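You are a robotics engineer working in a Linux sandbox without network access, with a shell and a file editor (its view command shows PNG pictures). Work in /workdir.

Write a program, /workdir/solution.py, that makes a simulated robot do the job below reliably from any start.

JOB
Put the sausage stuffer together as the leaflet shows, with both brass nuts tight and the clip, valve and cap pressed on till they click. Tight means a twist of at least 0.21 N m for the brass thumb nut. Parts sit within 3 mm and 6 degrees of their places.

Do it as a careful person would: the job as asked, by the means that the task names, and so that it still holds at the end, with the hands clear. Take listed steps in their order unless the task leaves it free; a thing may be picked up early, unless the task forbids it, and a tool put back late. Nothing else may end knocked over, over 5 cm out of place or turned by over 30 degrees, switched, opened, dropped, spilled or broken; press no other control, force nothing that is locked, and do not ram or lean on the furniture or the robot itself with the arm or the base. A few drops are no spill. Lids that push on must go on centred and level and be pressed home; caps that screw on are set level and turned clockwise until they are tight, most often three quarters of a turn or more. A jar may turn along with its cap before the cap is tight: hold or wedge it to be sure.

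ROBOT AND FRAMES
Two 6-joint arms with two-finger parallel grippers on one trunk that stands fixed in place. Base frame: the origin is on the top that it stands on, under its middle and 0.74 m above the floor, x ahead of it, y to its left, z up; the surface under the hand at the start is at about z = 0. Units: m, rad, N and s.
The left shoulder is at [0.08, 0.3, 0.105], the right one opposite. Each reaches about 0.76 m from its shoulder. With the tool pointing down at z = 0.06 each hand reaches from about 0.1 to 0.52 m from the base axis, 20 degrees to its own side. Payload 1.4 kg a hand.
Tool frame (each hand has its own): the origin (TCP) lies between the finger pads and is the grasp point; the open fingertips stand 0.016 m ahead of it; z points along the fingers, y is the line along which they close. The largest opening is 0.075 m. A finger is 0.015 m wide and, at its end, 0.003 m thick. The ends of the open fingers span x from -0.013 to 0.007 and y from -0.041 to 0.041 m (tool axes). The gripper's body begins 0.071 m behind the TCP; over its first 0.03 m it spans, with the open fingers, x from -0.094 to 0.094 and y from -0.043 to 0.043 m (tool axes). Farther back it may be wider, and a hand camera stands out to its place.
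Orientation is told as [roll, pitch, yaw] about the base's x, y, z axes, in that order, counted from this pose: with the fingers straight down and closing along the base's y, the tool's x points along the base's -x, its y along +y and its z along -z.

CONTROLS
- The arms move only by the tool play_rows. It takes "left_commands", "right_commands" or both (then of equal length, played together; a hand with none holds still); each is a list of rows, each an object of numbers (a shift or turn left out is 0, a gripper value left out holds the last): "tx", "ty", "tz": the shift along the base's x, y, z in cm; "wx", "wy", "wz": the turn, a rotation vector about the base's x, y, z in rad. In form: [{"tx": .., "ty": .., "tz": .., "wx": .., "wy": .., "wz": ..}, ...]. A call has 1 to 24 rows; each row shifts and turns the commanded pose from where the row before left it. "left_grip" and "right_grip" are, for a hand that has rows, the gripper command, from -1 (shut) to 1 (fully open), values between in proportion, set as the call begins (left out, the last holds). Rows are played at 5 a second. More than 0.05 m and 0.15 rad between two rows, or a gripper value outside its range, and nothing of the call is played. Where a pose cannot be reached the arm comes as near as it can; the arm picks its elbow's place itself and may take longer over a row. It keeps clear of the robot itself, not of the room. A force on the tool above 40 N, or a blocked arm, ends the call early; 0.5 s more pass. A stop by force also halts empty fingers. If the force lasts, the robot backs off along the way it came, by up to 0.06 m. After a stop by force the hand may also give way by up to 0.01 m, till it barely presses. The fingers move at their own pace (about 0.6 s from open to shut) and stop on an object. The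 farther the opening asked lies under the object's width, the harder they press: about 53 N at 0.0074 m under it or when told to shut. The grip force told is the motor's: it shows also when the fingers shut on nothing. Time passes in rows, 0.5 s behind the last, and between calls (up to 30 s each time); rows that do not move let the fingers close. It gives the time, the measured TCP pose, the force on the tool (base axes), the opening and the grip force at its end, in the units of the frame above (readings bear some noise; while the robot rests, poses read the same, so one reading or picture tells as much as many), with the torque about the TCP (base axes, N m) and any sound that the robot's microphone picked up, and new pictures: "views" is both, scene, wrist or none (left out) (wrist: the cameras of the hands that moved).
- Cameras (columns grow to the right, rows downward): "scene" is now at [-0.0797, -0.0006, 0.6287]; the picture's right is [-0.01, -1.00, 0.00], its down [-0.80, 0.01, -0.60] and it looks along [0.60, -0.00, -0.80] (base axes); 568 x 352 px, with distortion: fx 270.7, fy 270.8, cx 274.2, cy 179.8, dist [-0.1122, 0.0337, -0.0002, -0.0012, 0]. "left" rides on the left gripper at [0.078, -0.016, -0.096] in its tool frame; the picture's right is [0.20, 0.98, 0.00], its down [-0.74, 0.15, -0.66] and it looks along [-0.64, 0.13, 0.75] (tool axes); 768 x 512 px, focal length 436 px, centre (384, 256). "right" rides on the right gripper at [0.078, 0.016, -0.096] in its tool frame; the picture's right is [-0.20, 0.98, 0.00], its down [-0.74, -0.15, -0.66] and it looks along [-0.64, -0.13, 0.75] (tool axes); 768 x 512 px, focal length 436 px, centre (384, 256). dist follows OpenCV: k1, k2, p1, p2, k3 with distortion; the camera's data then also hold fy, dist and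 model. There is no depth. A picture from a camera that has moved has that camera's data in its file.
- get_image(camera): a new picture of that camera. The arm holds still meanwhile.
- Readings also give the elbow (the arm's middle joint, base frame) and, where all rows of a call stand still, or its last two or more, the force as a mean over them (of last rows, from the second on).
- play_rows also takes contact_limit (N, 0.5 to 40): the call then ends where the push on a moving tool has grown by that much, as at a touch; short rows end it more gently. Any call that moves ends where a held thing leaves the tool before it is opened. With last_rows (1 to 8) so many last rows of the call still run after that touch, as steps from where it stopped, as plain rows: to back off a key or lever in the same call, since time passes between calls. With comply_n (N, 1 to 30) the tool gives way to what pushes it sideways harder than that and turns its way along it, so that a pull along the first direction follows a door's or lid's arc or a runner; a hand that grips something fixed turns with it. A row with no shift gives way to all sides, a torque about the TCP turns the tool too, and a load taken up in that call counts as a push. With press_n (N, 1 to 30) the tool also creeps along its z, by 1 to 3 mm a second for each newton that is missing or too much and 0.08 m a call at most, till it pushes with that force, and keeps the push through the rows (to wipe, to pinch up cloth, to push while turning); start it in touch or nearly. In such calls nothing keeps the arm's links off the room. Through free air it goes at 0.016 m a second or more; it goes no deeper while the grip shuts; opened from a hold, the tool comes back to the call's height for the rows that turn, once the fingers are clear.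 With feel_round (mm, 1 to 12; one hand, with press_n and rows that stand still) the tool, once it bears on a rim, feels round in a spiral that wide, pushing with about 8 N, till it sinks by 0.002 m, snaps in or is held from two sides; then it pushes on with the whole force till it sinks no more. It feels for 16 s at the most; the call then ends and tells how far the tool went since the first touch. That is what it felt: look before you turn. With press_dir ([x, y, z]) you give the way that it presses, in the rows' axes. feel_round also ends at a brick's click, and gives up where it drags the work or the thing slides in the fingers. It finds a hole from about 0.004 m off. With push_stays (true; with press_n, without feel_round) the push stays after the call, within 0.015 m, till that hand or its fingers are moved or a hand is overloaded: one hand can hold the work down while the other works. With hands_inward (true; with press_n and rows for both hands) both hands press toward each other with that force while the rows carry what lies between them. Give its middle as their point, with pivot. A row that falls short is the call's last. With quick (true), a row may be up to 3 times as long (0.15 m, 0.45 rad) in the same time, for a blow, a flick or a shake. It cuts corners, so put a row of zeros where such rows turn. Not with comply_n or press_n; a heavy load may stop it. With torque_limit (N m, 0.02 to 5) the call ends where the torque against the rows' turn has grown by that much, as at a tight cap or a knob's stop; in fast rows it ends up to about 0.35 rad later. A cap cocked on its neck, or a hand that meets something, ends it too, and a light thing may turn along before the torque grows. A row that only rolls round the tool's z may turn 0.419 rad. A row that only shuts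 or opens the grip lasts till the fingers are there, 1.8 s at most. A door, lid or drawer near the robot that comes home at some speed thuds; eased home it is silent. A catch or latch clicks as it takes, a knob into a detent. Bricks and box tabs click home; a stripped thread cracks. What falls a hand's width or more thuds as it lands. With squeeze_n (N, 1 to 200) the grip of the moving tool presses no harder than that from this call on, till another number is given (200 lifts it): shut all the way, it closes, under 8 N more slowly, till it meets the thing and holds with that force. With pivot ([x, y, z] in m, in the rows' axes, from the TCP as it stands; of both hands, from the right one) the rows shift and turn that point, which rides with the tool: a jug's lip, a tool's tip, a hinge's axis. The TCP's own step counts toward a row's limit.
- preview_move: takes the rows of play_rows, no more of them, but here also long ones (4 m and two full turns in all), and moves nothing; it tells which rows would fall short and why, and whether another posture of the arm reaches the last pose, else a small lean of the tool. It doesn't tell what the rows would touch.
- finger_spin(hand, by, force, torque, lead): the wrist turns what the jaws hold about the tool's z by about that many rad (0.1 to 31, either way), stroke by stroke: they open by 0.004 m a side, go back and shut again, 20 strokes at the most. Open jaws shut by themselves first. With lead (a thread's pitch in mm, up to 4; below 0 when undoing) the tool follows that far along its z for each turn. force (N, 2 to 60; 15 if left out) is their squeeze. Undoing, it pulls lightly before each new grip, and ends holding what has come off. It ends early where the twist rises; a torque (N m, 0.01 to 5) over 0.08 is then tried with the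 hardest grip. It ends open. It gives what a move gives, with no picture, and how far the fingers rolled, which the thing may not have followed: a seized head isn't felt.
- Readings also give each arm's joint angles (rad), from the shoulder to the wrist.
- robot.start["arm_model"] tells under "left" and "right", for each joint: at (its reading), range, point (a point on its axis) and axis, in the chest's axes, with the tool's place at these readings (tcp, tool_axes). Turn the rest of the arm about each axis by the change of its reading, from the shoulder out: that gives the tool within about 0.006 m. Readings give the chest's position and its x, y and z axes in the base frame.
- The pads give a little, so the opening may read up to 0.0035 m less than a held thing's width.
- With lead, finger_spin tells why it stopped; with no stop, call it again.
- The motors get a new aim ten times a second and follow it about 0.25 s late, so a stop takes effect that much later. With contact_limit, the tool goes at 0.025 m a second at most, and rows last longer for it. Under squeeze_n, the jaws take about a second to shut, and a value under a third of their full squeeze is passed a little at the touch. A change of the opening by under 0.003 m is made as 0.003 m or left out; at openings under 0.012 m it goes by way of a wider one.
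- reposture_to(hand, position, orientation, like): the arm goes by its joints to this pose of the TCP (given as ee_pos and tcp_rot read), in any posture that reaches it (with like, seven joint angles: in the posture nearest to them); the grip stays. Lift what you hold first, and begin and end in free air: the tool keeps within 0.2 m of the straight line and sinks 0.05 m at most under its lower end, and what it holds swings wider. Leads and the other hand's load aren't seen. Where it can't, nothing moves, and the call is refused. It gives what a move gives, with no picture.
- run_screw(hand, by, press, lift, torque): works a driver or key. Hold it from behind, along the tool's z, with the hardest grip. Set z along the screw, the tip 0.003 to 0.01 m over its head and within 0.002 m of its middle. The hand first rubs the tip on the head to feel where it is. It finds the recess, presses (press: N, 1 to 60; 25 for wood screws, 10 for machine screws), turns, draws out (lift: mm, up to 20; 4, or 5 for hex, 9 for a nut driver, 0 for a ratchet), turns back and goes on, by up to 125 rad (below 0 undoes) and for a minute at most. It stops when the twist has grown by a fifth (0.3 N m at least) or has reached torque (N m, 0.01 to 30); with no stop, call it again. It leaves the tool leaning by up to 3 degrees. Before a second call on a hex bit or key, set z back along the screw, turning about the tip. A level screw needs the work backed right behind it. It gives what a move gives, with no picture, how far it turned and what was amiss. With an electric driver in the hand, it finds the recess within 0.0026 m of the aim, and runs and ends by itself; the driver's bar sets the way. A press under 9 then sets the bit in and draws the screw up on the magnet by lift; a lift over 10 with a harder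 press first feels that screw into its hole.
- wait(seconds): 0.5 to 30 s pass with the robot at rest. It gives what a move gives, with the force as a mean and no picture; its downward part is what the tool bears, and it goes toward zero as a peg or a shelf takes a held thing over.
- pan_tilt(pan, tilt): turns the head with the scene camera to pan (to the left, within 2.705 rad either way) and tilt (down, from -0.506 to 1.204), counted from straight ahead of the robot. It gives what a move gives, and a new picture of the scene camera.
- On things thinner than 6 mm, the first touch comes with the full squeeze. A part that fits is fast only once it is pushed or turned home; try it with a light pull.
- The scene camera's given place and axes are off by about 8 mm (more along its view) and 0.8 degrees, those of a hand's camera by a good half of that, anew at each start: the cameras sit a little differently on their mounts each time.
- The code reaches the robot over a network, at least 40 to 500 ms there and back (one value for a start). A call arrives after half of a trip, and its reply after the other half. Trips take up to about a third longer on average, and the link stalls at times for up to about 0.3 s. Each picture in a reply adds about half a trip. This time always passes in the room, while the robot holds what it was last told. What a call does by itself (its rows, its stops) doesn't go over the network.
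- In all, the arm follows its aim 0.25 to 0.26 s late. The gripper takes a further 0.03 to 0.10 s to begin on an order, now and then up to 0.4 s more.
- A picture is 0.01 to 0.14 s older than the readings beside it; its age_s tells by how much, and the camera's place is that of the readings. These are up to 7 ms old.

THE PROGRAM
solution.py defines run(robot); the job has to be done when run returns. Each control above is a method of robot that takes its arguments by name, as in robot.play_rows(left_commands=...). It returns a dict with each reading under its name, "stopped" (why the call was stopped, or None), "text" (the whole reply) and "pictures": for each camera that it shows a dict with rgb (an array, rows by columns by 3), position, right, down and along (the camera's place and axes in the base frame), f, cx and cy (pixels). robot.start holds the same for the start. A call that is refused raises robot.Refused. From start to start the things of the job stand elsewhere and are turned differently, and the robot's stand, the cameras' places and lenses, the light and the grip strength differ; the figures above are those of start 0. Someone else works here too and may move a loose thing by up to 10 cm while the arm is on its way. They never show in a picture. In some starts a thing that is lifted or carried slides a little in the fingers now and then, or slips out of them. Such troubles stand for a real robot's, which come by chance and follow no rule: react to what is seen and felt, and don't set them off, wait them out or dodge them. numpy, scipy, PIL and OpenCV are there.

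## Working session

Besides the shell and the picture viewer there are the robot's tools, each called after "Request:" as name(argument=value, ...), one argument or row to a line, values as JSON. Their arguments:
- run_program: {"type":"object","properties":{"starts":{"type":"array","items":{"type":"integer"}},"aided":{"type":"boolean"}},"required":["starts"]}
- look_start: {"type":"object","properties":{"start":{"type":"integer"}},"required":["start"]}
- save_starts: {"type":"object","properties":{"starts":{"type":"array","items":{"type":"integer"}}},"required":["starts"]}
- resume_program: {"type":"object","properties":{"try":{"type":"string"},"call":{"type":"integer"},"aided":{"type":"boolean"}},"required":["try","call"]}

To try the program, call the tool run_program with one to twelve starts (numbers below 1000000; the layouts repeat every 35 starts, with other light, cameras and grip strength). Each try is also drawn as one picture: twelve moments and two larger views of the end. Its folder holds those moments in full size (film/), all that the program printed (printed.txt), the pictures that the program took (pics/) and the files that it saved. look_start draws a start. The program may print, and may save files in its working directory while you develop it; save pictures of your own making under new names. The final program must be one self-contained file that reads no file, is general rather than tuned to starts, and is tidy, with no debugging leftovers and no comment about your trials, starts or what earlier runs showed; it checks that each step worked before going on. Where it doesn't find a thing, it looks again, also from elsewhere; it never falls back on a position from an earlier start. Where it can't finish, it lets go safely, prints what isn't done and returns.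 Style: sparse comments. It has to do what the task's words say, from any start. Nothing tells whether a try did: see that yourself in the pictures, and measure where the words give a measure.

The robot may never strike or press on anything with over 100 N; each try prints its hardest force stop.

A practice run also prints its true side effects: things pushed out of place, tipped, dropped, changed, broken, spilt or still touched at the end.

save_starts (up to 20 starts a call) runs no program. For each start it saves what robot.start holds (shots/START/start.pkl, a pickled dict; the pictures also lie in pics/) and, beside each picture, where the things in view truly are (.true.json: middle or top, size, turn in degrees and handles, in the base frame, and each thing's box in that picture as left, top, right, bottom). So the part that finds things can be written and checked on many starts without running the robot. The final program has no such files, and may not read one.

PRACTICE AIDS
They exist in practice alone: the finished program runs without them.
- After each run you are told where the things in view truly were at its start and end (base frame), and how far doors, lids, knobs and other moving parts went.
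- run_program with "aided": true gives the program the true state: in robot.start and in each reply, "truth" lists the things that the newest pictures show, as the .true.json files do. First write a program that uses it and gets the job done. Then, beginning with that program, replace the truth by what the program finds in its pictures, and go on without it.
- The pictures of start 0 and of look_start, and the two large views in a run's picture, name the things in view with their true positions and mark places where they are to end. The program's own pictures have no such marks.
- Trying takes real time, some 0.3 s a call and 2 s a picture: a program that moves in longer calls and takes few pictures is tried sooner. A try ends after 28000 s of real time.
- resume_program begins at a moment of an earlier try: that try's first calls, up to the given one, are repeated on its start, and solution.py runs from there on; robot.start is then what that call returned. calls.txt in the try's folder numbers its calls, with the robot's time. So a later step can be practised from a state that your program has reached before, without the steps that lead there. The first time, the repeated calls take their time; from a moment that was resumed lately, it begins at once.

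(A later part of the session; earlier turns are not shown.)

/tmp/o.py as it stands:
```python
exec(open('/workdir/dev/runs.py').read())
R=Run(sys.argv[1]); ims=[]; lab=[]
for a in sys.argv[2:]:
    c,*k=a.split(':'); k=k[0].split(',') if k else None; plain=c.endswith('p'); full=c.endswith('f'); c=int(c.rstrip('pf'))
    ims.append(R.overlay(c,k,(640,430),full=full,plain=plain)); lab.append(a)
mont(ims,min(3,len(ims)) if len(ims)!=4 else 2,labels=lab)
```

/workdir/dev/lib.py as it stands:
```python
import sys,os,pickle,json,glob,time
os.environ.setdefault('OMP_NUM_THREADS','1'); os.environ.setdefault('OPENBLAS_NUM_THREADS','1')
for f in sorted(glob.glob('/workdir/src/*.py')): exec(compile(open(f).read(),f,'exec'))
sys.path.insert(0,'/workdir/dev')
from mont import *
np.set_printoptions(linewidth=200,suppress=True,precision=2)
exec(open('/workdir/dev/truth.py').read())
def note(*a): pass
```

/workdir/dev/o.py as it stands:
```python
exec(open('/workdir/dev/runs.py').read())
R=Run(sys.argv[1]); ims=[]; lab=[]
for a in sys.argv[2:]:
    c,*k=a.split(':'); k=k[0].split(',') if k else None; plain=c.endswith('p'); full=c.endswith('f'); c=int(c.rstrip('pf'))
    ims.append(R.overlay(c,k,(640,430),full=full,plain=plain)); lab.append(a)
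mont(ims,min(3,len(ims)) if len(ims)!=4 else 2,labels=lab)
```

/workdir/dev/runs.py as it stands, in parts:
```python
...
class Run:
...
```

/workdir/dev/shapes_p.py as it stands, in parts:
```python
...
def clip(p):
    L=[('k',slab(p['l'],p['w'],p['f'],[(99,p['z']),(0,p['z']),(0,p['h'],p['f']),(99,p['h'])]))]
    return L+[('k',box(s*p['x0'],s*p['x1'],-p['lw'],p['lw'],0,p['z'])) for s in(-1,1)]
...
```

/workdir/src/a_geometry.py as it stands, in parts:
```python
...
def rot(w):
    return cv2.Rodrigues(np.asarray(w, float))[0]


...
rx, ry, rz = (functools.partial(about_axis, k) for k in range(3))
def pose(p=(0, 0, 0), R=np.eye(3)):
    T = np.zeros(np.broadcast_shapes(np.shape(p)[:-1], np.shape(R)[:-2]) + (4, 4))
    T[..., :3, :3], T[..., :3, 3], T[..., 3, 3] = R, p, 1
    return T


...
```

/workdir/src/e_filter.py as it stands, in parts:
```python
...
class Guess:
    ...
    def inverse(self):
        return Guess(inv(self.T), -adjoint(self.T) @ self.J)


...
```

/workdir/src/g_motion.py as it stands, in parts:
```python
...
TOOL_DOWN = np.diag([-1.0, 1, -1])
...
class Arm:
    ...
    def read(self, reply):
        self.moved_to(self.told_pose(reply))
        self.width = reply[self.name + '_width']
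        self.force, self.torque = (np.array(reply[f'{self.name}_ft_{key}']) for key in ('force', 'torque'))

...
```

View /tmp/m.png

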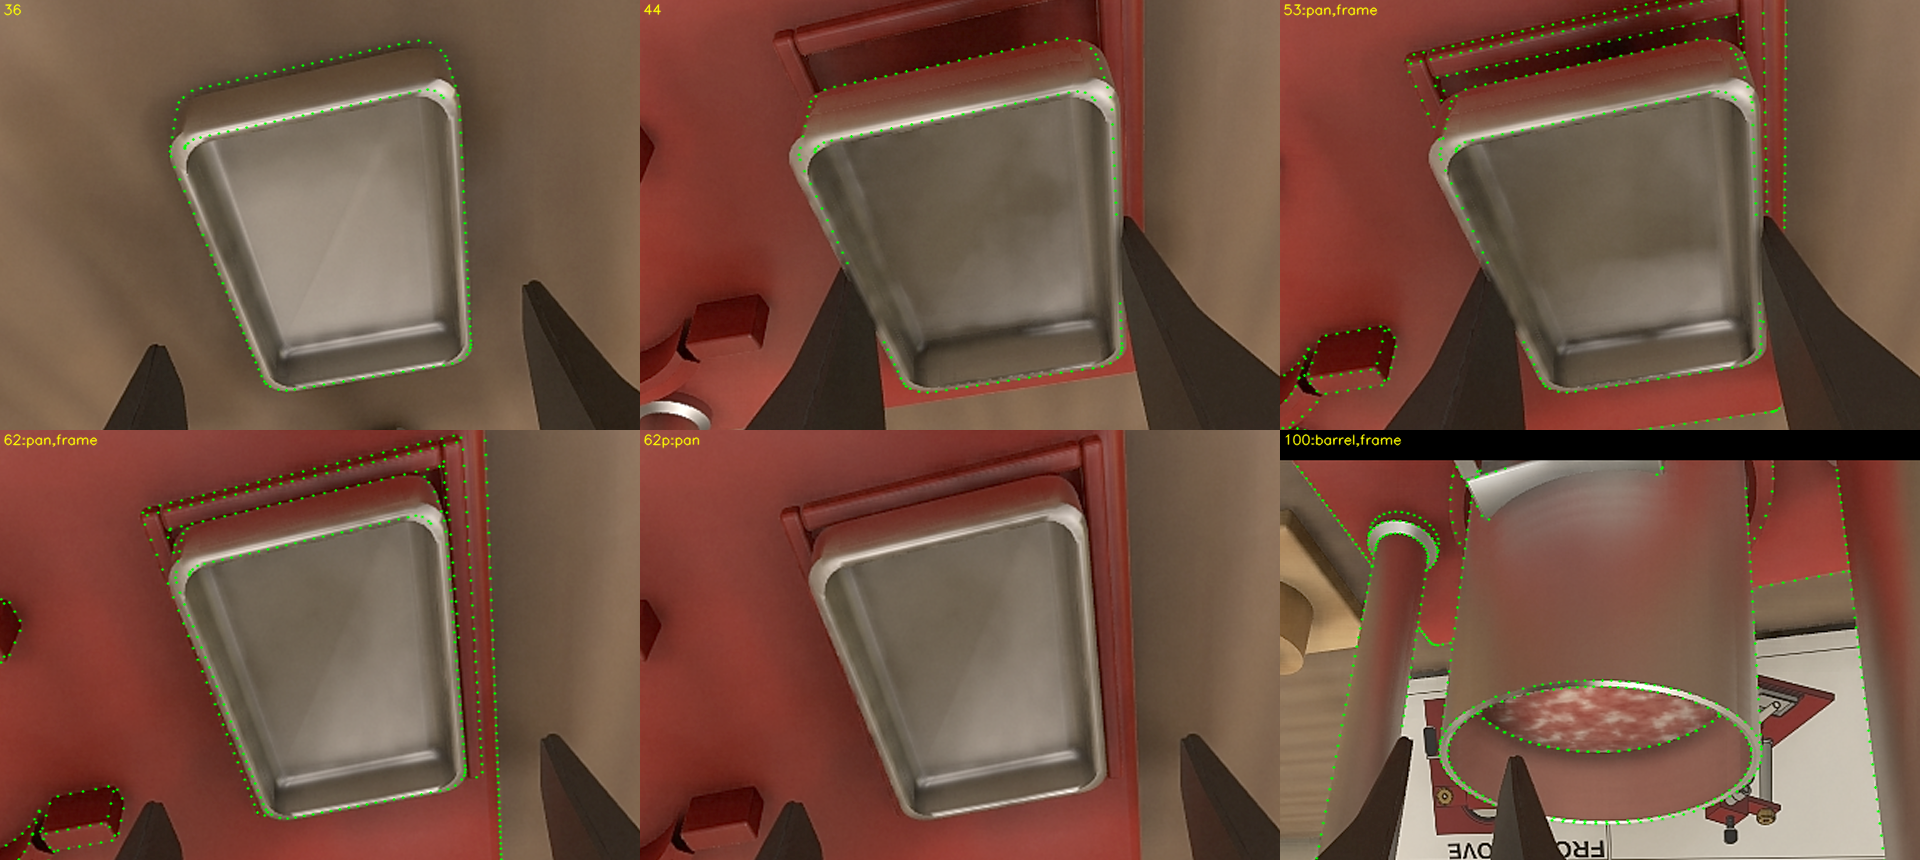

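```bash
cd /workdir; python3 dev/o.py 013 129f 145:horn,barrel 156:horn,barrel 156p:horn 183:clip,barrel,horn 192p:barrel; cat dev/ba.py dev/fit_parts.py dev/eng.py
```

```text
exec(open('/workdir/dev/eng.py').read())
import base0
def mount(h): return pose(base0.CAMP[h],base0.camR(h))
def jac(e,pic,T):
    p=apply(T,e.points); g=e.gradient(pic,p); go=g@T[:3,:3]
    return p,go,np.c_[go,np.cross(e.points,go)]
def ba(fn,P,free,views,sched=((8,4),(6,3),(4,2),(3,1.2),(3,.8),(3,.7)),psig=3.,say=True,only=None):
    # views: dict(pic,T,blockers,kw,sig(6),T0)
    P=dict(P); Pi=dict(P); n=len(free)
    for v in views: v.setdefault('T0',v['T'].copy())
    for reach,sc in sched:
        cache={}
        def meshes(kw):
            key=str(kw)
            if key not in cache:
                m=Mesh(fn(P,**kw)); cache[key]=(m,[(Mesh(fn({**P,k:P[k]+.02},**kw)).ends-m.ends)/.02 for k in free])
            return cache[key]
        for v in views:
            m,D=meshes(v.get('kw',{})); e=v['e']=Edges(v['pic'],m,v['T'],v.get('blockers',[]),spacing=3); v['m']=m
            if len(e.t)<5: v['e']=None; continue
            if only: e.weight=e.weight*only(e,m)
            e.search(v['pic'],reach); t=e.t[:,None]
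            v['D']=np.array([d[e.index,0]*(1-t)+d[e.index,1]*t for d in D]).reshape(n,len(t),3)
        for it in range(4):
            H=np.eye(n)/psig**2; b=np.array([Pi[k]-P[k] for k in free])/psig**2; S=[]
            G={}
            for v in views:
                e=v['e']
                if e is None: continue
                p,go,J=jac(e,v['pic'],v['T']); r,w=e.residuals(v['pic'],p,sc); w=w*e.weight
                Jp=np.einsum('knj,nj->nk',v['D'],go); v['q']=(w.sum()/max(e.weight.sum(),1e-9)); w=w*v.get('w',1)
                key=v.get('group',id(v))
                if key not in G:
                    d0=inv(v['T'])@v['T0']; d0=np.r_[d0[:3,3],rotvec(d0[:3,:3])]; L=np.diag(1/np.array(v.get('sig',[.03]*3+[.15]*3))**2)
                    G[key]=[[],L,L@d0,np.zeros((6,n))]
                g=G[key]; g[0].append(v); g[1]=g[1]+J.T@(J*w[:,None]); g[2]=g[2]+J.T@(w*r); g[3]=g[3]+J.T@(Jp*w[:,None])
                H+=Jp.T@(Jp*w[:,None]); b+=Jp.T@(w*r)
            for vs,A,g,C in G.values():
                A=np.linalg.inv(A); H-=C.T@A@C; b-=C.T@A@g; S.append((vs,A,g,C))
            dp=np.linalg.solve(H,b) if n else np.zeros(0)
            for k,d in zip(free,dp): P[k]+=d
            for vs,A,g,C in S:
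              for v in vs:
                v['T']=v['T']@nudge(A@(g-C@dp)); v['cov']=A; v['e'].points=v['e'].points+np.einsum('knj,k->nj',v['D'],dp)
    if say:
        sd=np.sqrt(np.diag(np.linalg.inv(H))) if n else []
        print(' '.join(f'{k}={P[k]:.2f}'+(f'(±{s:.1f})' if s>.15 else '') for k,s in zip(free,sd)))
        print('q',' '.join('%d'%(100*v.get('q',0)) for v in views))
    return P
def store(n,P):
    f='/workdir/dev/params.json'; A=json.load(open(f)) if os.path.exists(f) else {}
    A[n]={k:round(float(v),3) for k,v in P.items()}; json.dump(A,open(f,'w'))
def par(n):
    f='/workdir/dev/params.json'; A=json.load(open(f)) if os.path.exists(f) else {}
    return {**P0[n],**A.get(n,{})}
def steps(pic):
    gx,gy=(cv2.Sobel(pic.tones,-1,*d,ksize=3)/8 for d in((1,0),(0,1))); out=[]
    for a in np.arange(8)*np.pi/8:
        s=gx*np.float32(np.cos(a))+gy*np.float32(np.sin(a)); t=gy*np.float32(np.cos(a))-gx*np.float32(np.sin(a))
        g=np.maximum((s*s).sum(2)-2*(t*t).sum(2),0); out.append(g/(g+3*.025**2))
    return out
def coarse(pic,m,T,blockers,reach=70,rolls=(-.1,-.05,0,.05,.1),step=3,scales=(1,)):
    if not hasattr(pic,'maps'): pic.maps=np.array([np.pad(cv2.GaussianBlur(cv2.dilate(g,np.ones((3,3))),(0,0),1.5),150) for g in steps(pic)])
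    e=Edges(pic,m,T,blockers,spacing=8)
    if len(e.t)<5: return T,0
    k=np.random.default_rng(0).choice(len(e.t),300,p=e.weight/e.weight.sum())
    c=e.pixels[k].mean(0); best=(-1,)
    for a in rolls:
      for sc in scales:
        u=np.round((e.pixels[k]-c)@rz(a)[:2,:2].T*sc+c).astype(int)+150; b=np.round((np.arctan2(e.normal[k,1],e.normal[k,0])+a)/np.pi*8).astype(int)%8
        u=np.clip(u,reach,np.array(pic.maps.shape[:0:-1])-reach-1)
        S=sum(pic.maps[bb,y-reach:y+reach+1:step,x-reach:x+reach+1:step] for bb,(x,y) in zip(b,u))/300
        i,j=np.unravel_index(S.argmax(),S.shape)
        if S.max()>best[0]: best=(S.max(),a,np.array([j,i])*step-reach,sc)
    d0=unit(pic.rays(c)); T=T.copy(); cc=apply(T,e.points[k].mean(0)); T[:3,3]+=cc*(1/best[3]-1)
    return pose(R=rot(swing(d0,unit(pic.rays(c+best[2]))))@rot(d0*best[1]))@T,best[0]
def fit_mount(pic,h,w=75.):
    P=par('fingers'); m=Mesh(fingers(P,w)); T0=inv(mount(h)); best=(0,)
    for dz in np.arange(-.012,.0121,.002):
        T1=shifted(T0,[0,0,dz]); T,s=coarse(pic,m,T1,[],reach=44,rolls=(0,),step=2)
        if s>best[0]: best=(s,pose(T[:3,3],T1[:3,:3]))
    v=dict(pic=pic,T=best[1],T0=T0,sig=[.004]*3+[.006]*3,kw=dict(w=w))
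    ba(fingers,P,[],[v],sched=((10,6),(6,3),(4,2),(3,1),(3,.7)),only=lambda e,m:e.contour&(e.points[:,2]>-.045),say=False)
    return inv(v['T']),v['q']
def handmesh(w): return Mesh(fingers(par('fingers'),w)+[('k',box(-70,10,-62,62,-75,-52))])
def runviews(run,start):
    s=pickle.load(open(f'/workdir/shots/{start}/start.pkl','rb'))
    M={h:fit_mount(Picture(s['pictures'][h]),h)[0] for h in('left','right')}; out=[]; hm=handmesh(75)
    for k,(n,kw,r) in enumerate(pickle.load(open(f'/workdir/runs/{run}/log.pkl','rb'))):
        if n=='get_image' or kw.get('views')=='wrist':
            h=kw.get('camera') or ('left' if 'left_commands' in kw else 'right')
            pic=Picture(r['pictures'][h]); tool=pic.told@inv(mount(h))
            out.append(dict(k=k+1,run=run,pic=pic,h=h,tool=tool,M=M[h],cam=tool@M[h],blockers=[(hm,inv(M[h]))],truth=r.get('truth')))
    return out
exec(open('dev/ba.py').read())
NAME=dict(yoke='gear yoke',crank='crank',cap='rod cap',nut='brass thumb nut',pan='drip pan',piston='piston',horn='stuffing horn',clip='horn clip',barrel='filled barrel',valve='air valve',rod='toothed rod',board='parts board')
FIX=dict(yoke=['px'],crank=['hx'],cap=['r'],nut=['h','r'],pan=['l','ch','ci'],piston=['r'],horn=['l'],clip=['x1'],barrel=['r','h'],valve=['r'],rod=['hr'],board=['h'])
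import tab
def truthpose(n,m,t):
    R=rz(t['yaw']*DEG)
    if n=='horn': R=R@rx(7*DEG)
    return pose(t['centre'],R)@pose(-m.centre)
if __name__=='__main__':
  R={0:runviews('005_start0',0),9:runviews('006_start9',9)}
  I={0:pickle.load(open('runs/005_start0/idx.pkl','rb')),9:pickle.load(open('runs/006_start9/idx.pkl','rb'))}
  ims=[]
  for n in sys.argv[1:]:
    fn=globals()[n]; P=par(n); m=Mesh(fn(P)); V=[]
    for st in R:
        ks=[i[1] for i in I[st] if i[0] in(NAME[n],n) or (n=='board' and i[0] in('rod','toothed rod'))]
        t=[t for t in tab.T[st] if t['name']==NAME[n]]; t=max(t,key=lambda t:t['centre'][0])
        for v in R[st]:
            if v['k'] not in ks: continue
            best=(0,)
            Ws=[truthpose(n,m,t)]
            if n=='valve': Ws=[pose(t['centre'],rz(t['yaw']*DEG+a)@rx(np.pi/2))@pose(-m.centre) for a in np.arange(4)*np.pi/2]
            for W in Ws:
                T,s=coarse(v['pic'],m,inv(v['cam'])@W,v['blockers'],reach=50,rolls=(-.05,0,.05),scales=(.95,1,1.05),step=2)
                if s>best[0]: best=(s,T)
            del v['pic'].maps
            V.append({**v,'T':best[1],'sig':[.01]*3+[.03]*3})
    ba(fn,P,[],V,sched=((12,6),(8,4),(6,3)),say=False); print(n)
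    P=ba(fn,P,[k for k in P if k not in FIX[n]],V,sched=((10,5),(8,4),(6,3),(6,2),(4,1.5),(3,1.2),(3,.8),(3,.7)),psig=1.)
    store(n,P); V.sort(key=lambda v:-v['q'])
    ims+=[draw(v['pic'],[(v['m'],v['T'])],v['blockers'],size=(450,340)) for v in (V[0],V[len(V)//2])]
  mont(ims,4)
import sys,os,pickle,json,glob,time
os.environ.setdefault('OMP_NUM_THREADS','1')
for f in('dev/old/a_geometry.py','dev/old/c_camera.py','dev/shapes_p.py'): exec(compile(open('/workdir/'+f).read(),f,'exec'))
sys.path.insert(0,'/workdir/dev')
from mont import *
def draw(pic,items,blockers=(),s=2,box=None,rot180=True,gain=1.3,size=None):
    E=[Edges(pic,m,T,[b for b in list(items)+list(blockers) if b[0] is not m],spacing=6/s) for m,T in items]
    px=np.concatenate([e.pixels for e in E])
    if box is None:
        if not len(px): return np.zeros((10,10,3),np.uint8)
        lo,hi=px.min(0)-15,px.max(0)+15
    else: lo,hi=np.array(box[:2]),np.array(box[2:])
    c=(lo+hi)/2
    if size: w,h=size; s=min(w/(hi-lo)[0],h/(hi-lo)[1],5)
    else: w,h=((hi-lo)*s).astype(int)
    im=crop(pic.rgb,c,w,h,s,rot=False,gain=gain).copy()
    for u in (px-c)*s+[w/2,h/2]: cv2.circle(im,tuple((u*16).astype(int)),10,(0,255,0),-1,cv2.LINE_AA,4)
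    return im[::-1,::-1] if rot180 else im
```

View /tmp/m.png

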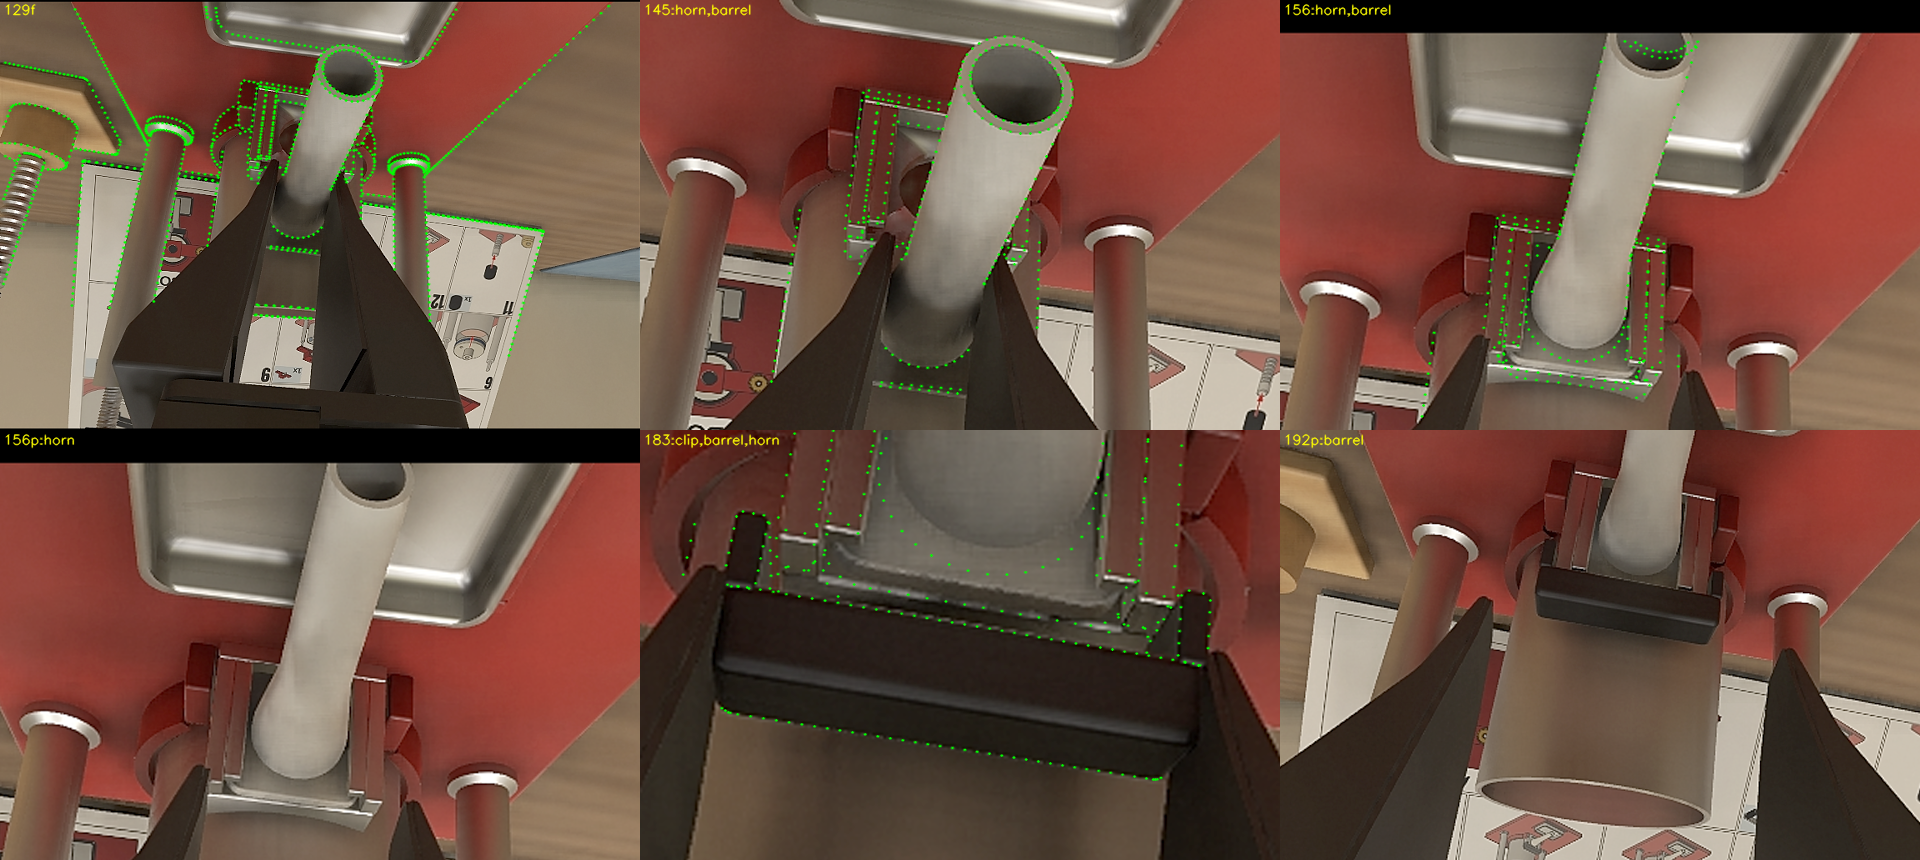

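```bash
cd /workdir; cat > /tmp/j.py <<'E'
exec(open('/workdir/dev/runs.py').read())
R=Run(sys.argv[1])
def told(r,n):
    a,b,c=r[n+'_tcp_rot']; return pose(r[n+'_ee_pos'],rz(c)@ry(b)@rx(a)@TOOL_DOWN)
lo,hi=int(sys.argv[2]),int(sys.argv[3])
C={n:told(R.log[0][3],n) for n in('left','right')}; q0={n:inverse(1 if n=='left' else -1,C[n]) for n in C}
for c,name,kw,r in R.log[1:]:
    if name!='play_rows': continue
    for n,side in (('left',1),('right',-1)):
        if n+'_commands' not in kw: continue
        a0=inverse(side,C[n])
        for row in kw[n+'_commands']:
            C[n]=pose(C[n][:3,3]+np.array([row.get(k,0) for k in('tx','ty','tz')])/100,rot([row.get(k,0) for k in('wx','wy','wz')])@C[n][:3,:3])
        q=inverse(side,told(r,n)); a=inverse(side,C[n])
        f=lambda v:' '.join('%6.1f'%np.clip(x*1e3,-999,999) for x in v)
        if lo<=c<=hi: print('%3d %s n%2d'%(c,n[0],len(kw[n+'_commands'])),'da',f(a-a0),'| dq',f(q-q0[n]),'| lag',f(a-q),'S' if r['stopped'] else '', 'P' if 'press_n' in kw else '','c' if 'contact_limit' in kw else '','g' if n+'_grip' in kw else '')
        q0[n]=q
        if r['stopped'] or 'press_n' in kw: C[n]=told(r,n)
E
cp /tmp/j.py dev/j.py; python3 dev/j.py 013 31 135
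```

```text
 31 r n24 da  999.0  613.4  -59.4   31.2   57.8  100.2 | dq  999.0  617.6  -68.0   11.1   57.0  105.5 | lag   -0.2   -5.2   10.0    2.9    4.9    9.7    
 32 r n14 da  695.3  382.2  -73.3   21.5    8.2   49.1 | dq  691.9  369.2  -55.0   15.4    7.3   48.5 | lag    3.2    7.8   -8.4    9.0    5.9   10.3    
 33 r n 1 da    0.0    0.0    0.0    0.0    0.0    0.0 | dq    0.6    5.2   -7.5    1.4    0.3    0.6 | lag    2.6    2.6   -0.9    7.6    5.7    9.7    g
 35 r n 4 da   -6.9   25.2  152.2 -195.9  -22.8  -29.1 | dq   -4.3   27.2  143.6 -168.6   -7.7   -9.9 | lag   -0.1    0.7    7.8  -19.8   -9.4   -9.5    
 37 r n 2 da    6.7   22.4   21.7  -47.8   12.6   -1.3 | dq    5.5   16.2   33.4  -63.3    2.5   -4.8 | lag    1.1    6.9   -3.9   -4.2    0.7   -6.1    
 38 r n 1 da   -3.6    3.7  -13.7   32.5  -12.1   18.8 | dq   -3.4    8.4  -16.5   18.7   -4.1    0.8 | lag    1.0    2.2   -1.2    9.5   -7.3   11.9    
 39 r n 3 da    2.3   13.5   29.5  -56.3   14.2    5.8 | dq    2.4   19.0   14.7  -28.4    2.6    9.3 | lag    0.9   -3.4   13.7  -18.3    4.3    8.4   c 
 40 r n 1 da    0.0    0.0    0.0    0.0    0.0    0.0 | dq    0.1    0.6   -0.6   -2.1    0.3    0.1 | lag    0.7   -4.0   14.3  -16.3    4.0    8.3    g
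 41 r n 5 da   -1.1  -15.6  -97.6  117.5   -2.0  -12.5 | dq   -2.3  -10.6  -87.0   92.3   -1.9   -2.4 | lag    2.0   -9.0    3.7    8.9    4.0   -1.8    
 43 r n14 da -402.8  -59.1   94.6  -10.8 -127.0 -666.8 | dq -401.6  -72.5  102.0    3.6 -115.5 -655.3 | lag    0.8    4.5   -3.8   -5.5   -7.5  -13.3    
 45 r n 1 da   15.8   59.5  -82.0   89.2   36.1  -10.7 | dq   15.5   60.2  -80.9   61.4   21.3  -17.8 | lag    1.1    3.8   -4.9   22.3    7.2   -6.2    
 46 r n 1 da   -4.5    0.1    1.2   10.3    3.9   22.6 | dq   -5.0    4.8  -10.2   30.6    5.1    4.6 | lag    1.5   -1.0    6.5    2.0    6.1   11.8    
 47 r n 1 da    4.2   -6.7   12.5  -37.4  -12.8    6.0 | dq    4.5   -1.2   13.8  -19.4   -2.1    5.0 | lag    1.3   -6.4    5.2  -16.0   -4.6   12.8    
 48 r n 1 da   -3.7   -5.4   -8.4   -1.1    6.6    1.0 | dq   -2.4   -3.8   -2.4   -8.6    1.4    5.8 | lag   -0.0   -8.0   -0.9   -8.5    0.7    8.0    
 50 r n 2 da   -2.8    5.8   15.9   -3.8   -8.1  -23.0 | dq   -1.5    0.2   13.9   -7.2   -1.9   -7.0 | lag   -1.3   -2.4    1.2   -5.0   -5.6   -8.1    
 51 r n 1 da    0.0    0.0   -0.0   -1.1   12.9   -0.5 | dq   -1.3    2.4   -3.2    1.8    1.9   -5.3 | lag   -0.0   -4.8    4.4   -7.9    5.3   -3.2    
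 52 r n 1 da    0.0   -0.0    0.0   -0.5  -12.6    4.4 | dq    1.5   -3.0    4.1   -2.8   -1.1   -0.3 | lag   -1.5   -1.9    0.3   -5.7   -6.1    1.5    
 54 r n 3 da   -2.1    7.9   13.0  -11.0   -4.2   12.0 | dq   -2.3    2.8   15.1  -11.1   -3.3    3.0 | lag   -1.3    3.3   -1.8   -5.6   -7.0   10.6   c 
 55 r n 1 da   -0.2    5.2  -10.5   -0.0   -0.9    1.8 | dq   -0.8   10.7  -17.5    0.7   -1.5   -0.3 | lag   -0.6   -2.3    5.1   -6.3   -6.3   12.6   c 
 57 r n 8 da    0.0    0.0    0.0    0.0    0.0    0.0 | dq    1.0   -1.7   16.8  -13.6    1.5    2.8 | lag   -1.6   -0.6  -11.6    7.3   -7.8    9.8  P  
 59 r n 1 da    0.0    0.0    0.0    0.0    0.0    0.0 | dq    0.9   -0.0    8.9  -12.2    1.7    1.2 | lag   -0.9    0.0   -8.9   12.2   -1.7   -1.2    g
 60 r n 5 da   -3.8  -12.4  -36.3   49.5   -6.6  -12.2 | dq   -5.8   -3.0  -33.8   37.0   -6.3   -2.7 | lag    1.1   -9.4  -11.4   24.6   -2.0  -10.7    
 61 r n 5 da   -4.2  -20.2  -94.9  117.1   15.2  -10.4 | dq   -4.6  -20.0  -96.3  116.9    0.7   -4.6 | lag    1.5   -9.6  -10.0   24.8   12.5  -16.5    
 63 r n24 da -841.9 -758.5  109.7  -43.1   -4.2  340.7 | dq -835.4 -777.3  131.5  -34.0    3.1  326.3 | lag   -5.0    9.1  -31.8   15.7    5.2   -2.1    
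 64 r n13 da -657.9 -278.0   30.6  -50.0   79.0  251.2 | dq -653.1 -287.6   31.9  -42.3   84.9  250.3 | lag   -9.8   18.8  -33.1    7.9   -0.6   -1.3    
 65 l n12 da  464.5  313.3  533.1 -133.4 -444.6 -853.1 | dq  461.2  305.4  533.0 -134.3 -423.3 -839.7 | lag   -0.4   11.4   -9.2   -3.2  -15.1  -27.4    
 66 l n 1 da    0.0    0.0    0.0    0.0    0.0    0.0 | dq    0.8    6.6   -1.4   -3.9   -3.9  -16.1 | lag   -1.3    4.8   -7.8    0.7  -11.3  -11.3    g
 68 l n 4 da   56.5   57.3  105.3 -174.0   23.3   57.2 | dq   55.4   53.8  104.9 -163.2    1.9   37.0 | lag   -0.1    8.3   -7.4  -10.1   10.1    8.9    
 69 l n 1 da    0.4   -8.3    0.2   -6.2   14.1   24.5 | dq    0.5    1.1   -0.2  -13.3   10.3   17.6 | lag   -0.2   -1.0   -7.0   -3.1   13.9   15.8    
 70 l n 1 da    0.0   -5.5    0.2   25.5    3.8    6.9 | dq   -0.2   -7.1    1.3    2.6    4.9   12.8 | lag   -0.0    0.6   -8.1   19.8   12.8    9.9    
 72 l n 2 da   18.3   33.2   27.4  -74.2    5.5   12.3 | dq   17.9   28.9   26.8  -56.2    6.4   14.8 | lag    0.3    4.8   -7.5    1.8   11.9    7.4    
 73 l n 4 da   13.9   20.7   20.2  -45.9    4.1   11.0 | dq   13.3   22.3   13.3  -37.3    6.8    9.2 | lag    0.9    3.2   -0.7   -6.8    9.2    9.2   c 
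 74 l n 1 da    0.5   -7.9    6.0   -8.4  -16.2    1.9 | dq    3.1   -1.0    5.5  -11.7   -0.4    6.7 | lag   -1.6   -3.7   -0.2   -3.5   -6.6    4.3   c 
 75 l n 1 da   -7.4   -2.7    0.5   21.2   -4.8  -19.2 | dq   -8.5   -7.0    7.3   -0.2   -2.6   -4.2 | lag   -0.5    0.7   -7.0   18.0   -8.8  -10.7   c 
 76 l n 1 da    0.0    0.0    0.0    0.0    0.0    0.0 | dq   -2.0    1.8   -2.8    3.8   -3.9   -6.4 | lag    1.5   -1.1   -4.1   14.2   -4.9   -4.3    g
 77 l n 5 da   -0.4  -12.9 -101.6  114.6   -0.1   -0.4 | dq    0.7   -2.4  -93.5  138.7    0.1    0.7 | lag    0.4  -11.6  -12.2   -9.9   -5.1   -5.4    
 79 l n24 da  510.6  -61.9 -516.7   -0.5  318.4  646.4 | dq  511.7  -68.9 -523.9   66.5  294.0  644.3 | lag   -0.7   -4.6   -5.0  -76.9   19.2   -3.3    
 80 l n11 da   36.2  377.2   88.8  -85.8   92.6  163.6 | dq   35.1  374.9   88.0 -117.8   86.0  158.6 | lag    0.4   -2.4   -4.3  -44.9   25.8    1.7    
 82 l n 1 da   -8.3   -6.9   18.1  -32.6   23.5  -13.0 | dq   -5.0    1.4   11.4  -28.2   23.8    3.1 | lag   -2.9  -10.7    2.4  -49.2   25.5  -14.5    
 84 l n 3 da   -2.5   -4.3   26.5  -24.3  -12.7   -4.6 | dq   -1.2   -2.8   34.2  -33.4    0.5    0.7 | lag   -4.2  -12.2   -5.2  -40.1   12.3  -19.8    
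 85 l n 1 da    0.0    0.0   -0.0   18.6   13.3   -0.7 | dq   -1.4   -0.0    0.1    0.1    2.4   -1.3 | lag   -2.8  -12.1   -5.3  -21.6   23.3  -19.2    
 86 l n 1 da   -0.0   -0.0    0.0    1.3   -9.3    5.6 | dq    0.1   -0.3   -0.0    0.4    2.0    0.1 | lag   -2.9  -11.9   -5.2  -20.8   11.9  -13.7    
 87 l n 1 da   -0.0    0.0   -0.0    1.0   -4.3    6.7 | dq   -1.8    1.5   -1.8    2.2   -2.0    0.2 | lag   -1.1  -13.4   -3.4  -22.0    9.7   -7.3    
 88 l n 1 da    0.0    0.0   -0.0    0.2   -3.9    1.4 | dq    0.9   -2.4    3.5   -3.1    0.5    0.7 | lag   -2.0  -10.9   -7.0  -18.7    5.3   -6.6    
 89 l n 1 da    0.0    0.0   -0.0    0.3   -4.6    1.7 | dq   -0.9   -1.4    1.9    1.2   -4.0   -1.7 | lag   -1.1   -9.5   -8.8  -19.6    4.6   -3.2    
 91 l n 1 da    0.0   -0.8    0.9  -18.2   -1.1    2.3 | dq   -0.3   -1.3    2.3   -3.3   -3.1    1.5 | lag   -0.8   -9.0  -10.2  -34.5    6.7   -2.4    
 92 l n 3 da    6.0    5.4   23.3  -17.5   14.8  -18.2 | dq    4.6    1.5   13.4  -14.8    1.0   -2.2 | lag    0.7   -5.1   -0.3  -37.2   20.5  -18.4   c 
 93 l n 3 da    1.6    3.9   27.5  -28.1    3.0   -3.9 | dq    1.8    0.9   28.0  -28.9    1.5   -1.1 | lag    0.5   -2.1   -0.9  -36.4   22.0  -21.2   c 
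 95 l n 8 da    0.0    0.0    0.0    0.0    0.0    0.0 | dq    1.9   -3.9   19.0  -20.9    2.5   -2.1 | lag   -1.4    1.8  -19.8  -15.5   19.5  -19.1  P  
 97 l n 1 da    0.0    0.0    0.0    0.0    0.0    0.0 | dq   -0.1    5.2   -4.5  -25.2   13.0   -9.8 | lag    0.1   -5.2    4.5   25.2  -13.0    9.8    g
 98 l n 6 da    2.5  -27.9   -7.4   41.0   -7.6    9.7 | dq    1.3  -26.5    4.4    8.1    0.5   -1.0 | lag    1.3   -6.6   -7.3   58.1  -21.1   20.5    
 99 l n 5 da    1.8  -60.4  -20.8  123.1  -14.9   15.8 | dq    2.5  -54.9  -25.2  127.2   -4.7   11.7 | lag    0.6  -12.1   -2.9   54.0  -31.3   24.5    
101 l n20 da  263.6 -999.0  999.0  171.9  539.5  984.9 | dq  258.5 -999.0  999.0  175.7  529.8  968.4 | lag    5.6  -45.2    8.3   50.2  -21.6   41.1    
102 l n 1 da    0.0    0.0    0.0    0.0    0.0    0.0 | dq    9.5    2.1    2.1    3.1    9.6   19.1 | lag   -3.9  -47.3    6.3   47.1  -31.2   22.0    g
104 l n 4 da -173.4   70.8  132.0 -309.0  -47.9 -180.7 | dq -168.2   68.2  126.0 -281.2  -25.0 -155.8 | lag   -9.1  -44.7   12.3   19.4  -54.1   -3.0    
105 l n 1 da   -5.2   -7.6    0.8  -14.1  -20.1  -28.2 | dq   -6.2   -6.9    5.0  -31.0  -20.7  -33.8 | lag   -8.0  -45.4    8.1   36.3  -53.6    2.6    
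106 l n 1 da    8.4    4.3   -5.0   33.3   12.6   19.6 | dq   11.4   12.7   -4.4   15.0    4.6    5.7 | lag  -11.0  -53.8    7.6   54.6  -45.6   16.5    
107 l n 1 da  -12.2  -13.4    5.9    1.9  -15.5    0.8 | dq  -12.4  -24.1    3.1    5.8   -8.0   -0.6 | lag  -10.8  -43.1   10.4   50.7  -53.1   17.9    
109 l n 2 da  -53.9   55.5   38.0 -124.8  -13.2  -66.2 | dq  -51.2   55.3   38.2  -99.2  -11.8  -43.4 | lag  -13.5  -42.9   10.2   25.0  -54.4   -4.9    
110 l n 1 da   -0.4   -7.0   -7.0   -8.3   -1.9  -10.6 | dq   -3.3    0.7   -0.9  -22.2   -5.1  -15.5 | lag  -10.6  -50.6    4.0   38.9  -51.2    0.0    
111 l n 1 da    9.4   -4.9    0.1   30.3   16.5   18.7 | dq   10.5   -9.1    1.9    6.5    2.3   -1.4 | lag  -11.7  -46.4    2.3   62.7  -37.1   20.1    
112 l n 1 da   -9.8    7.9   -1.1    6.4    2.9    7.5 | dq  -14.1    9.7   -5.4   10.9    1.8    5.1 | lag   -7.4  -48.2    6.5   58.1  -36.0   22.5    
113 l n 3 da  -34.9   35.7   33.0 -104.3  -28.4  -50.8 | dq  -18.3   41.9   23.4  -72.6   -3.9  -17.0 | lag  -24.0  -54.4   16.1   26.4  -60.5  -11.4   c 
114 l n 1 da  -14.1  -11.7    6.1  -14.1  -13.8  -22.3 | dq  -15.1  -13.8    8.0  -17.8  -14.7  -21.3 | lag  -23.0  -52.2   14.3   30.1  -59.6  -12.4   c 
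115 l n 1 da    0.0    0.0    0.0    0.0    0.0    0.0 | dq    1.8    0.1    2.4   -6.7   -0.8   -2.0 | lag  -24.8  -52.3   11.8   36.8  -58.8  -10.4    g
116 l n 5 da   -3.4  -44.7 -100.8  152.4   -1.2   -3.9 | dq   -4.5  -54.6  -90.3  132.2   -5.0  -12.0 | lag  -23.7  -42.4    1.3   56.9  -55.0   -2.3    
118 l n24 da  113.6  808.3 -848.0  128.6  -88.7  -63.9 | dq   94.9  788.7 -867.4  161.9  -92.0  -69.8 | lag   -5.0  -22.8   20.7   23.7  -51.7    3.5    
119 l n 3 da    9.0  102.4 -107.3   12.1  -13.1  -12.8 | dq    6.6   92.3  -97.7    9.4  -17.1  -17.6 | lag   -2.6  -12.7   11.2   26.4  -47.7    8.3    
121 l n 1 da    3.3   15.8   25.7  -59.1   14.1   -1.9 | dq    4.4   19.0   13.6  -30.4    1.3   -0.7 | lag   -3.7  -15.8   23.2   -2.3  -34.9    7.0    
123 l n 3 da   -5.3   -3.5   23.1  -31.7    2.3   -1.4 | dq   -4.6    1.3   21.7  -40.9   -1.2   -7.7 | lag   -4.4  -20.6   24.5    6.9  -31.4   13.4    
124 l n 1 da   -0.0    0.3    0.0   25.4    1.6   -0.9 | dq   -1.7   -1.9    6.6   -4.1    1.1   -1.3 | lag   -2.7  -18.4   17.9   36.3  -30.8   13.8    
125 l n 1 da   -0.0    0.2    0.2    5.4  -12.7   -0.7 | dq    0.5   -0.2    0.2    1.0   -1.7   -1.2 | lag   -3.2  -18.1   17.9   40.7  -41.9   14.2    
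126 l n 1 da   -0.0    0.1    0.0    4.9   -1.6   -0.6 | dq   -0.2    3.8   -6.4   12.0    0.1    1.7 | lag   -3.0  -21.8   24.3   33.6  -43.5   11.9    
127 l n 1 da   -0.0    0.0    0.0    1.4   -1.2    0.2 | dq   -0.0   -2.2    3.5    8.5   -0.5   -0.8 | lag   -2.9  -19.6   20.8   26.5  -44.2   13.0    
128 l n 1 da   -0.1   -0.6    0.4  -25.1   -0.9   10.5 | dq    0.9    2.3   -3.9   -3.0   -1.5    3.0 | lag   -3.9  -22.5   25.1    4.4  -43.6   20.5    
130 l n 1 da    0.0   -0.1   -0.2   -4.0   11.4   -0.5 | dq   -2.7   -2.9    6.0  -10.6   -0.8   -2.0 | lag   -1.2  -19.7   18.9   10.9  -31.4   21.9    
131 l n 1 da    0.0    0.3   -0.1   17.9    1.5   -3.2 | dq    1.6   -0.9    2.9   -0.1    2.2    0.4 | lag   -2.8  -18.5   15.9   28.9  -32.2   18.4    
132 l n 1 da   -0.0   -0.1    0.2  -18.8  -12.1    2.1 | dq    0.9    3.0   -9.0    2.7   -1.1    1.5 | lag   -3.7  -21.7   25.1    7.5  -43.2   18.9    
133 l n 1 da   -0.0    0.3   -0.0   21.3   -1.6   -2.4 | dq   -1.2    0.1   -1.7    9.3    0.1   -0.5 | lag   -2.5  -21.5   26.7   19.5  -44.9   17.1    
134 l n 1 da    0.0   -0.2   -0.0  -17.8   -0.4    1.0 | dq    1.2    2.0   -0.3    1.5   -0.8   -0.8 | lag   -3.7  -23.7   27.0    0.2  -44.5   18.9    
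135 l n 4 da    7.8    6.0   28.8  -35.5   18.5   14.7 | dq    2.5   -1.2    7.8  -16.1    2.6    0.6 | lag    1.6  -16.4   48.0  -19.3  -28.6   33.1 S  c 
```

```bash
cd /workdir && ls && wc -l src/*.py dev/*.py
```

```text
build.py
dev
pics
runs
shots
solution.py
src
start0
tab.py
   240 src/a_geometry.py
   130 src/b_shapes.py
   101 src/d_arm.py
   155 src/e_filter.py
   274 src/f_vision.py
   137 src/g_motion.py
   143 src/h_world.py
     4 src/i_find.py
   310 src/j_plan.py
    51 src/k_steps.py
   210 src/m_handle.py
    41 src/n_job.py
    94 dev/ba.py
    77 dev/base0.py
    33 dev/colours.py
    18 dev/eng.py
    17 dev/feas.py
    28 dev/fit_fingers.py
    16 dev/fit_frame.py
    35 dev/fit_kin.py
    32 dev/fit_parts.py
    30 dev/fitfk.py
   177 dev/hooks.py
    18 dev/j.py
     8 dev/lib.py
    14 dev/mont.py
     6 dev/o.py
    15 dev/offline.py
    46 dev/runs.py
    68 dev/shapes_p.py
    15 dev/tab.py
    40 dev/truth.py
  2583 total
```

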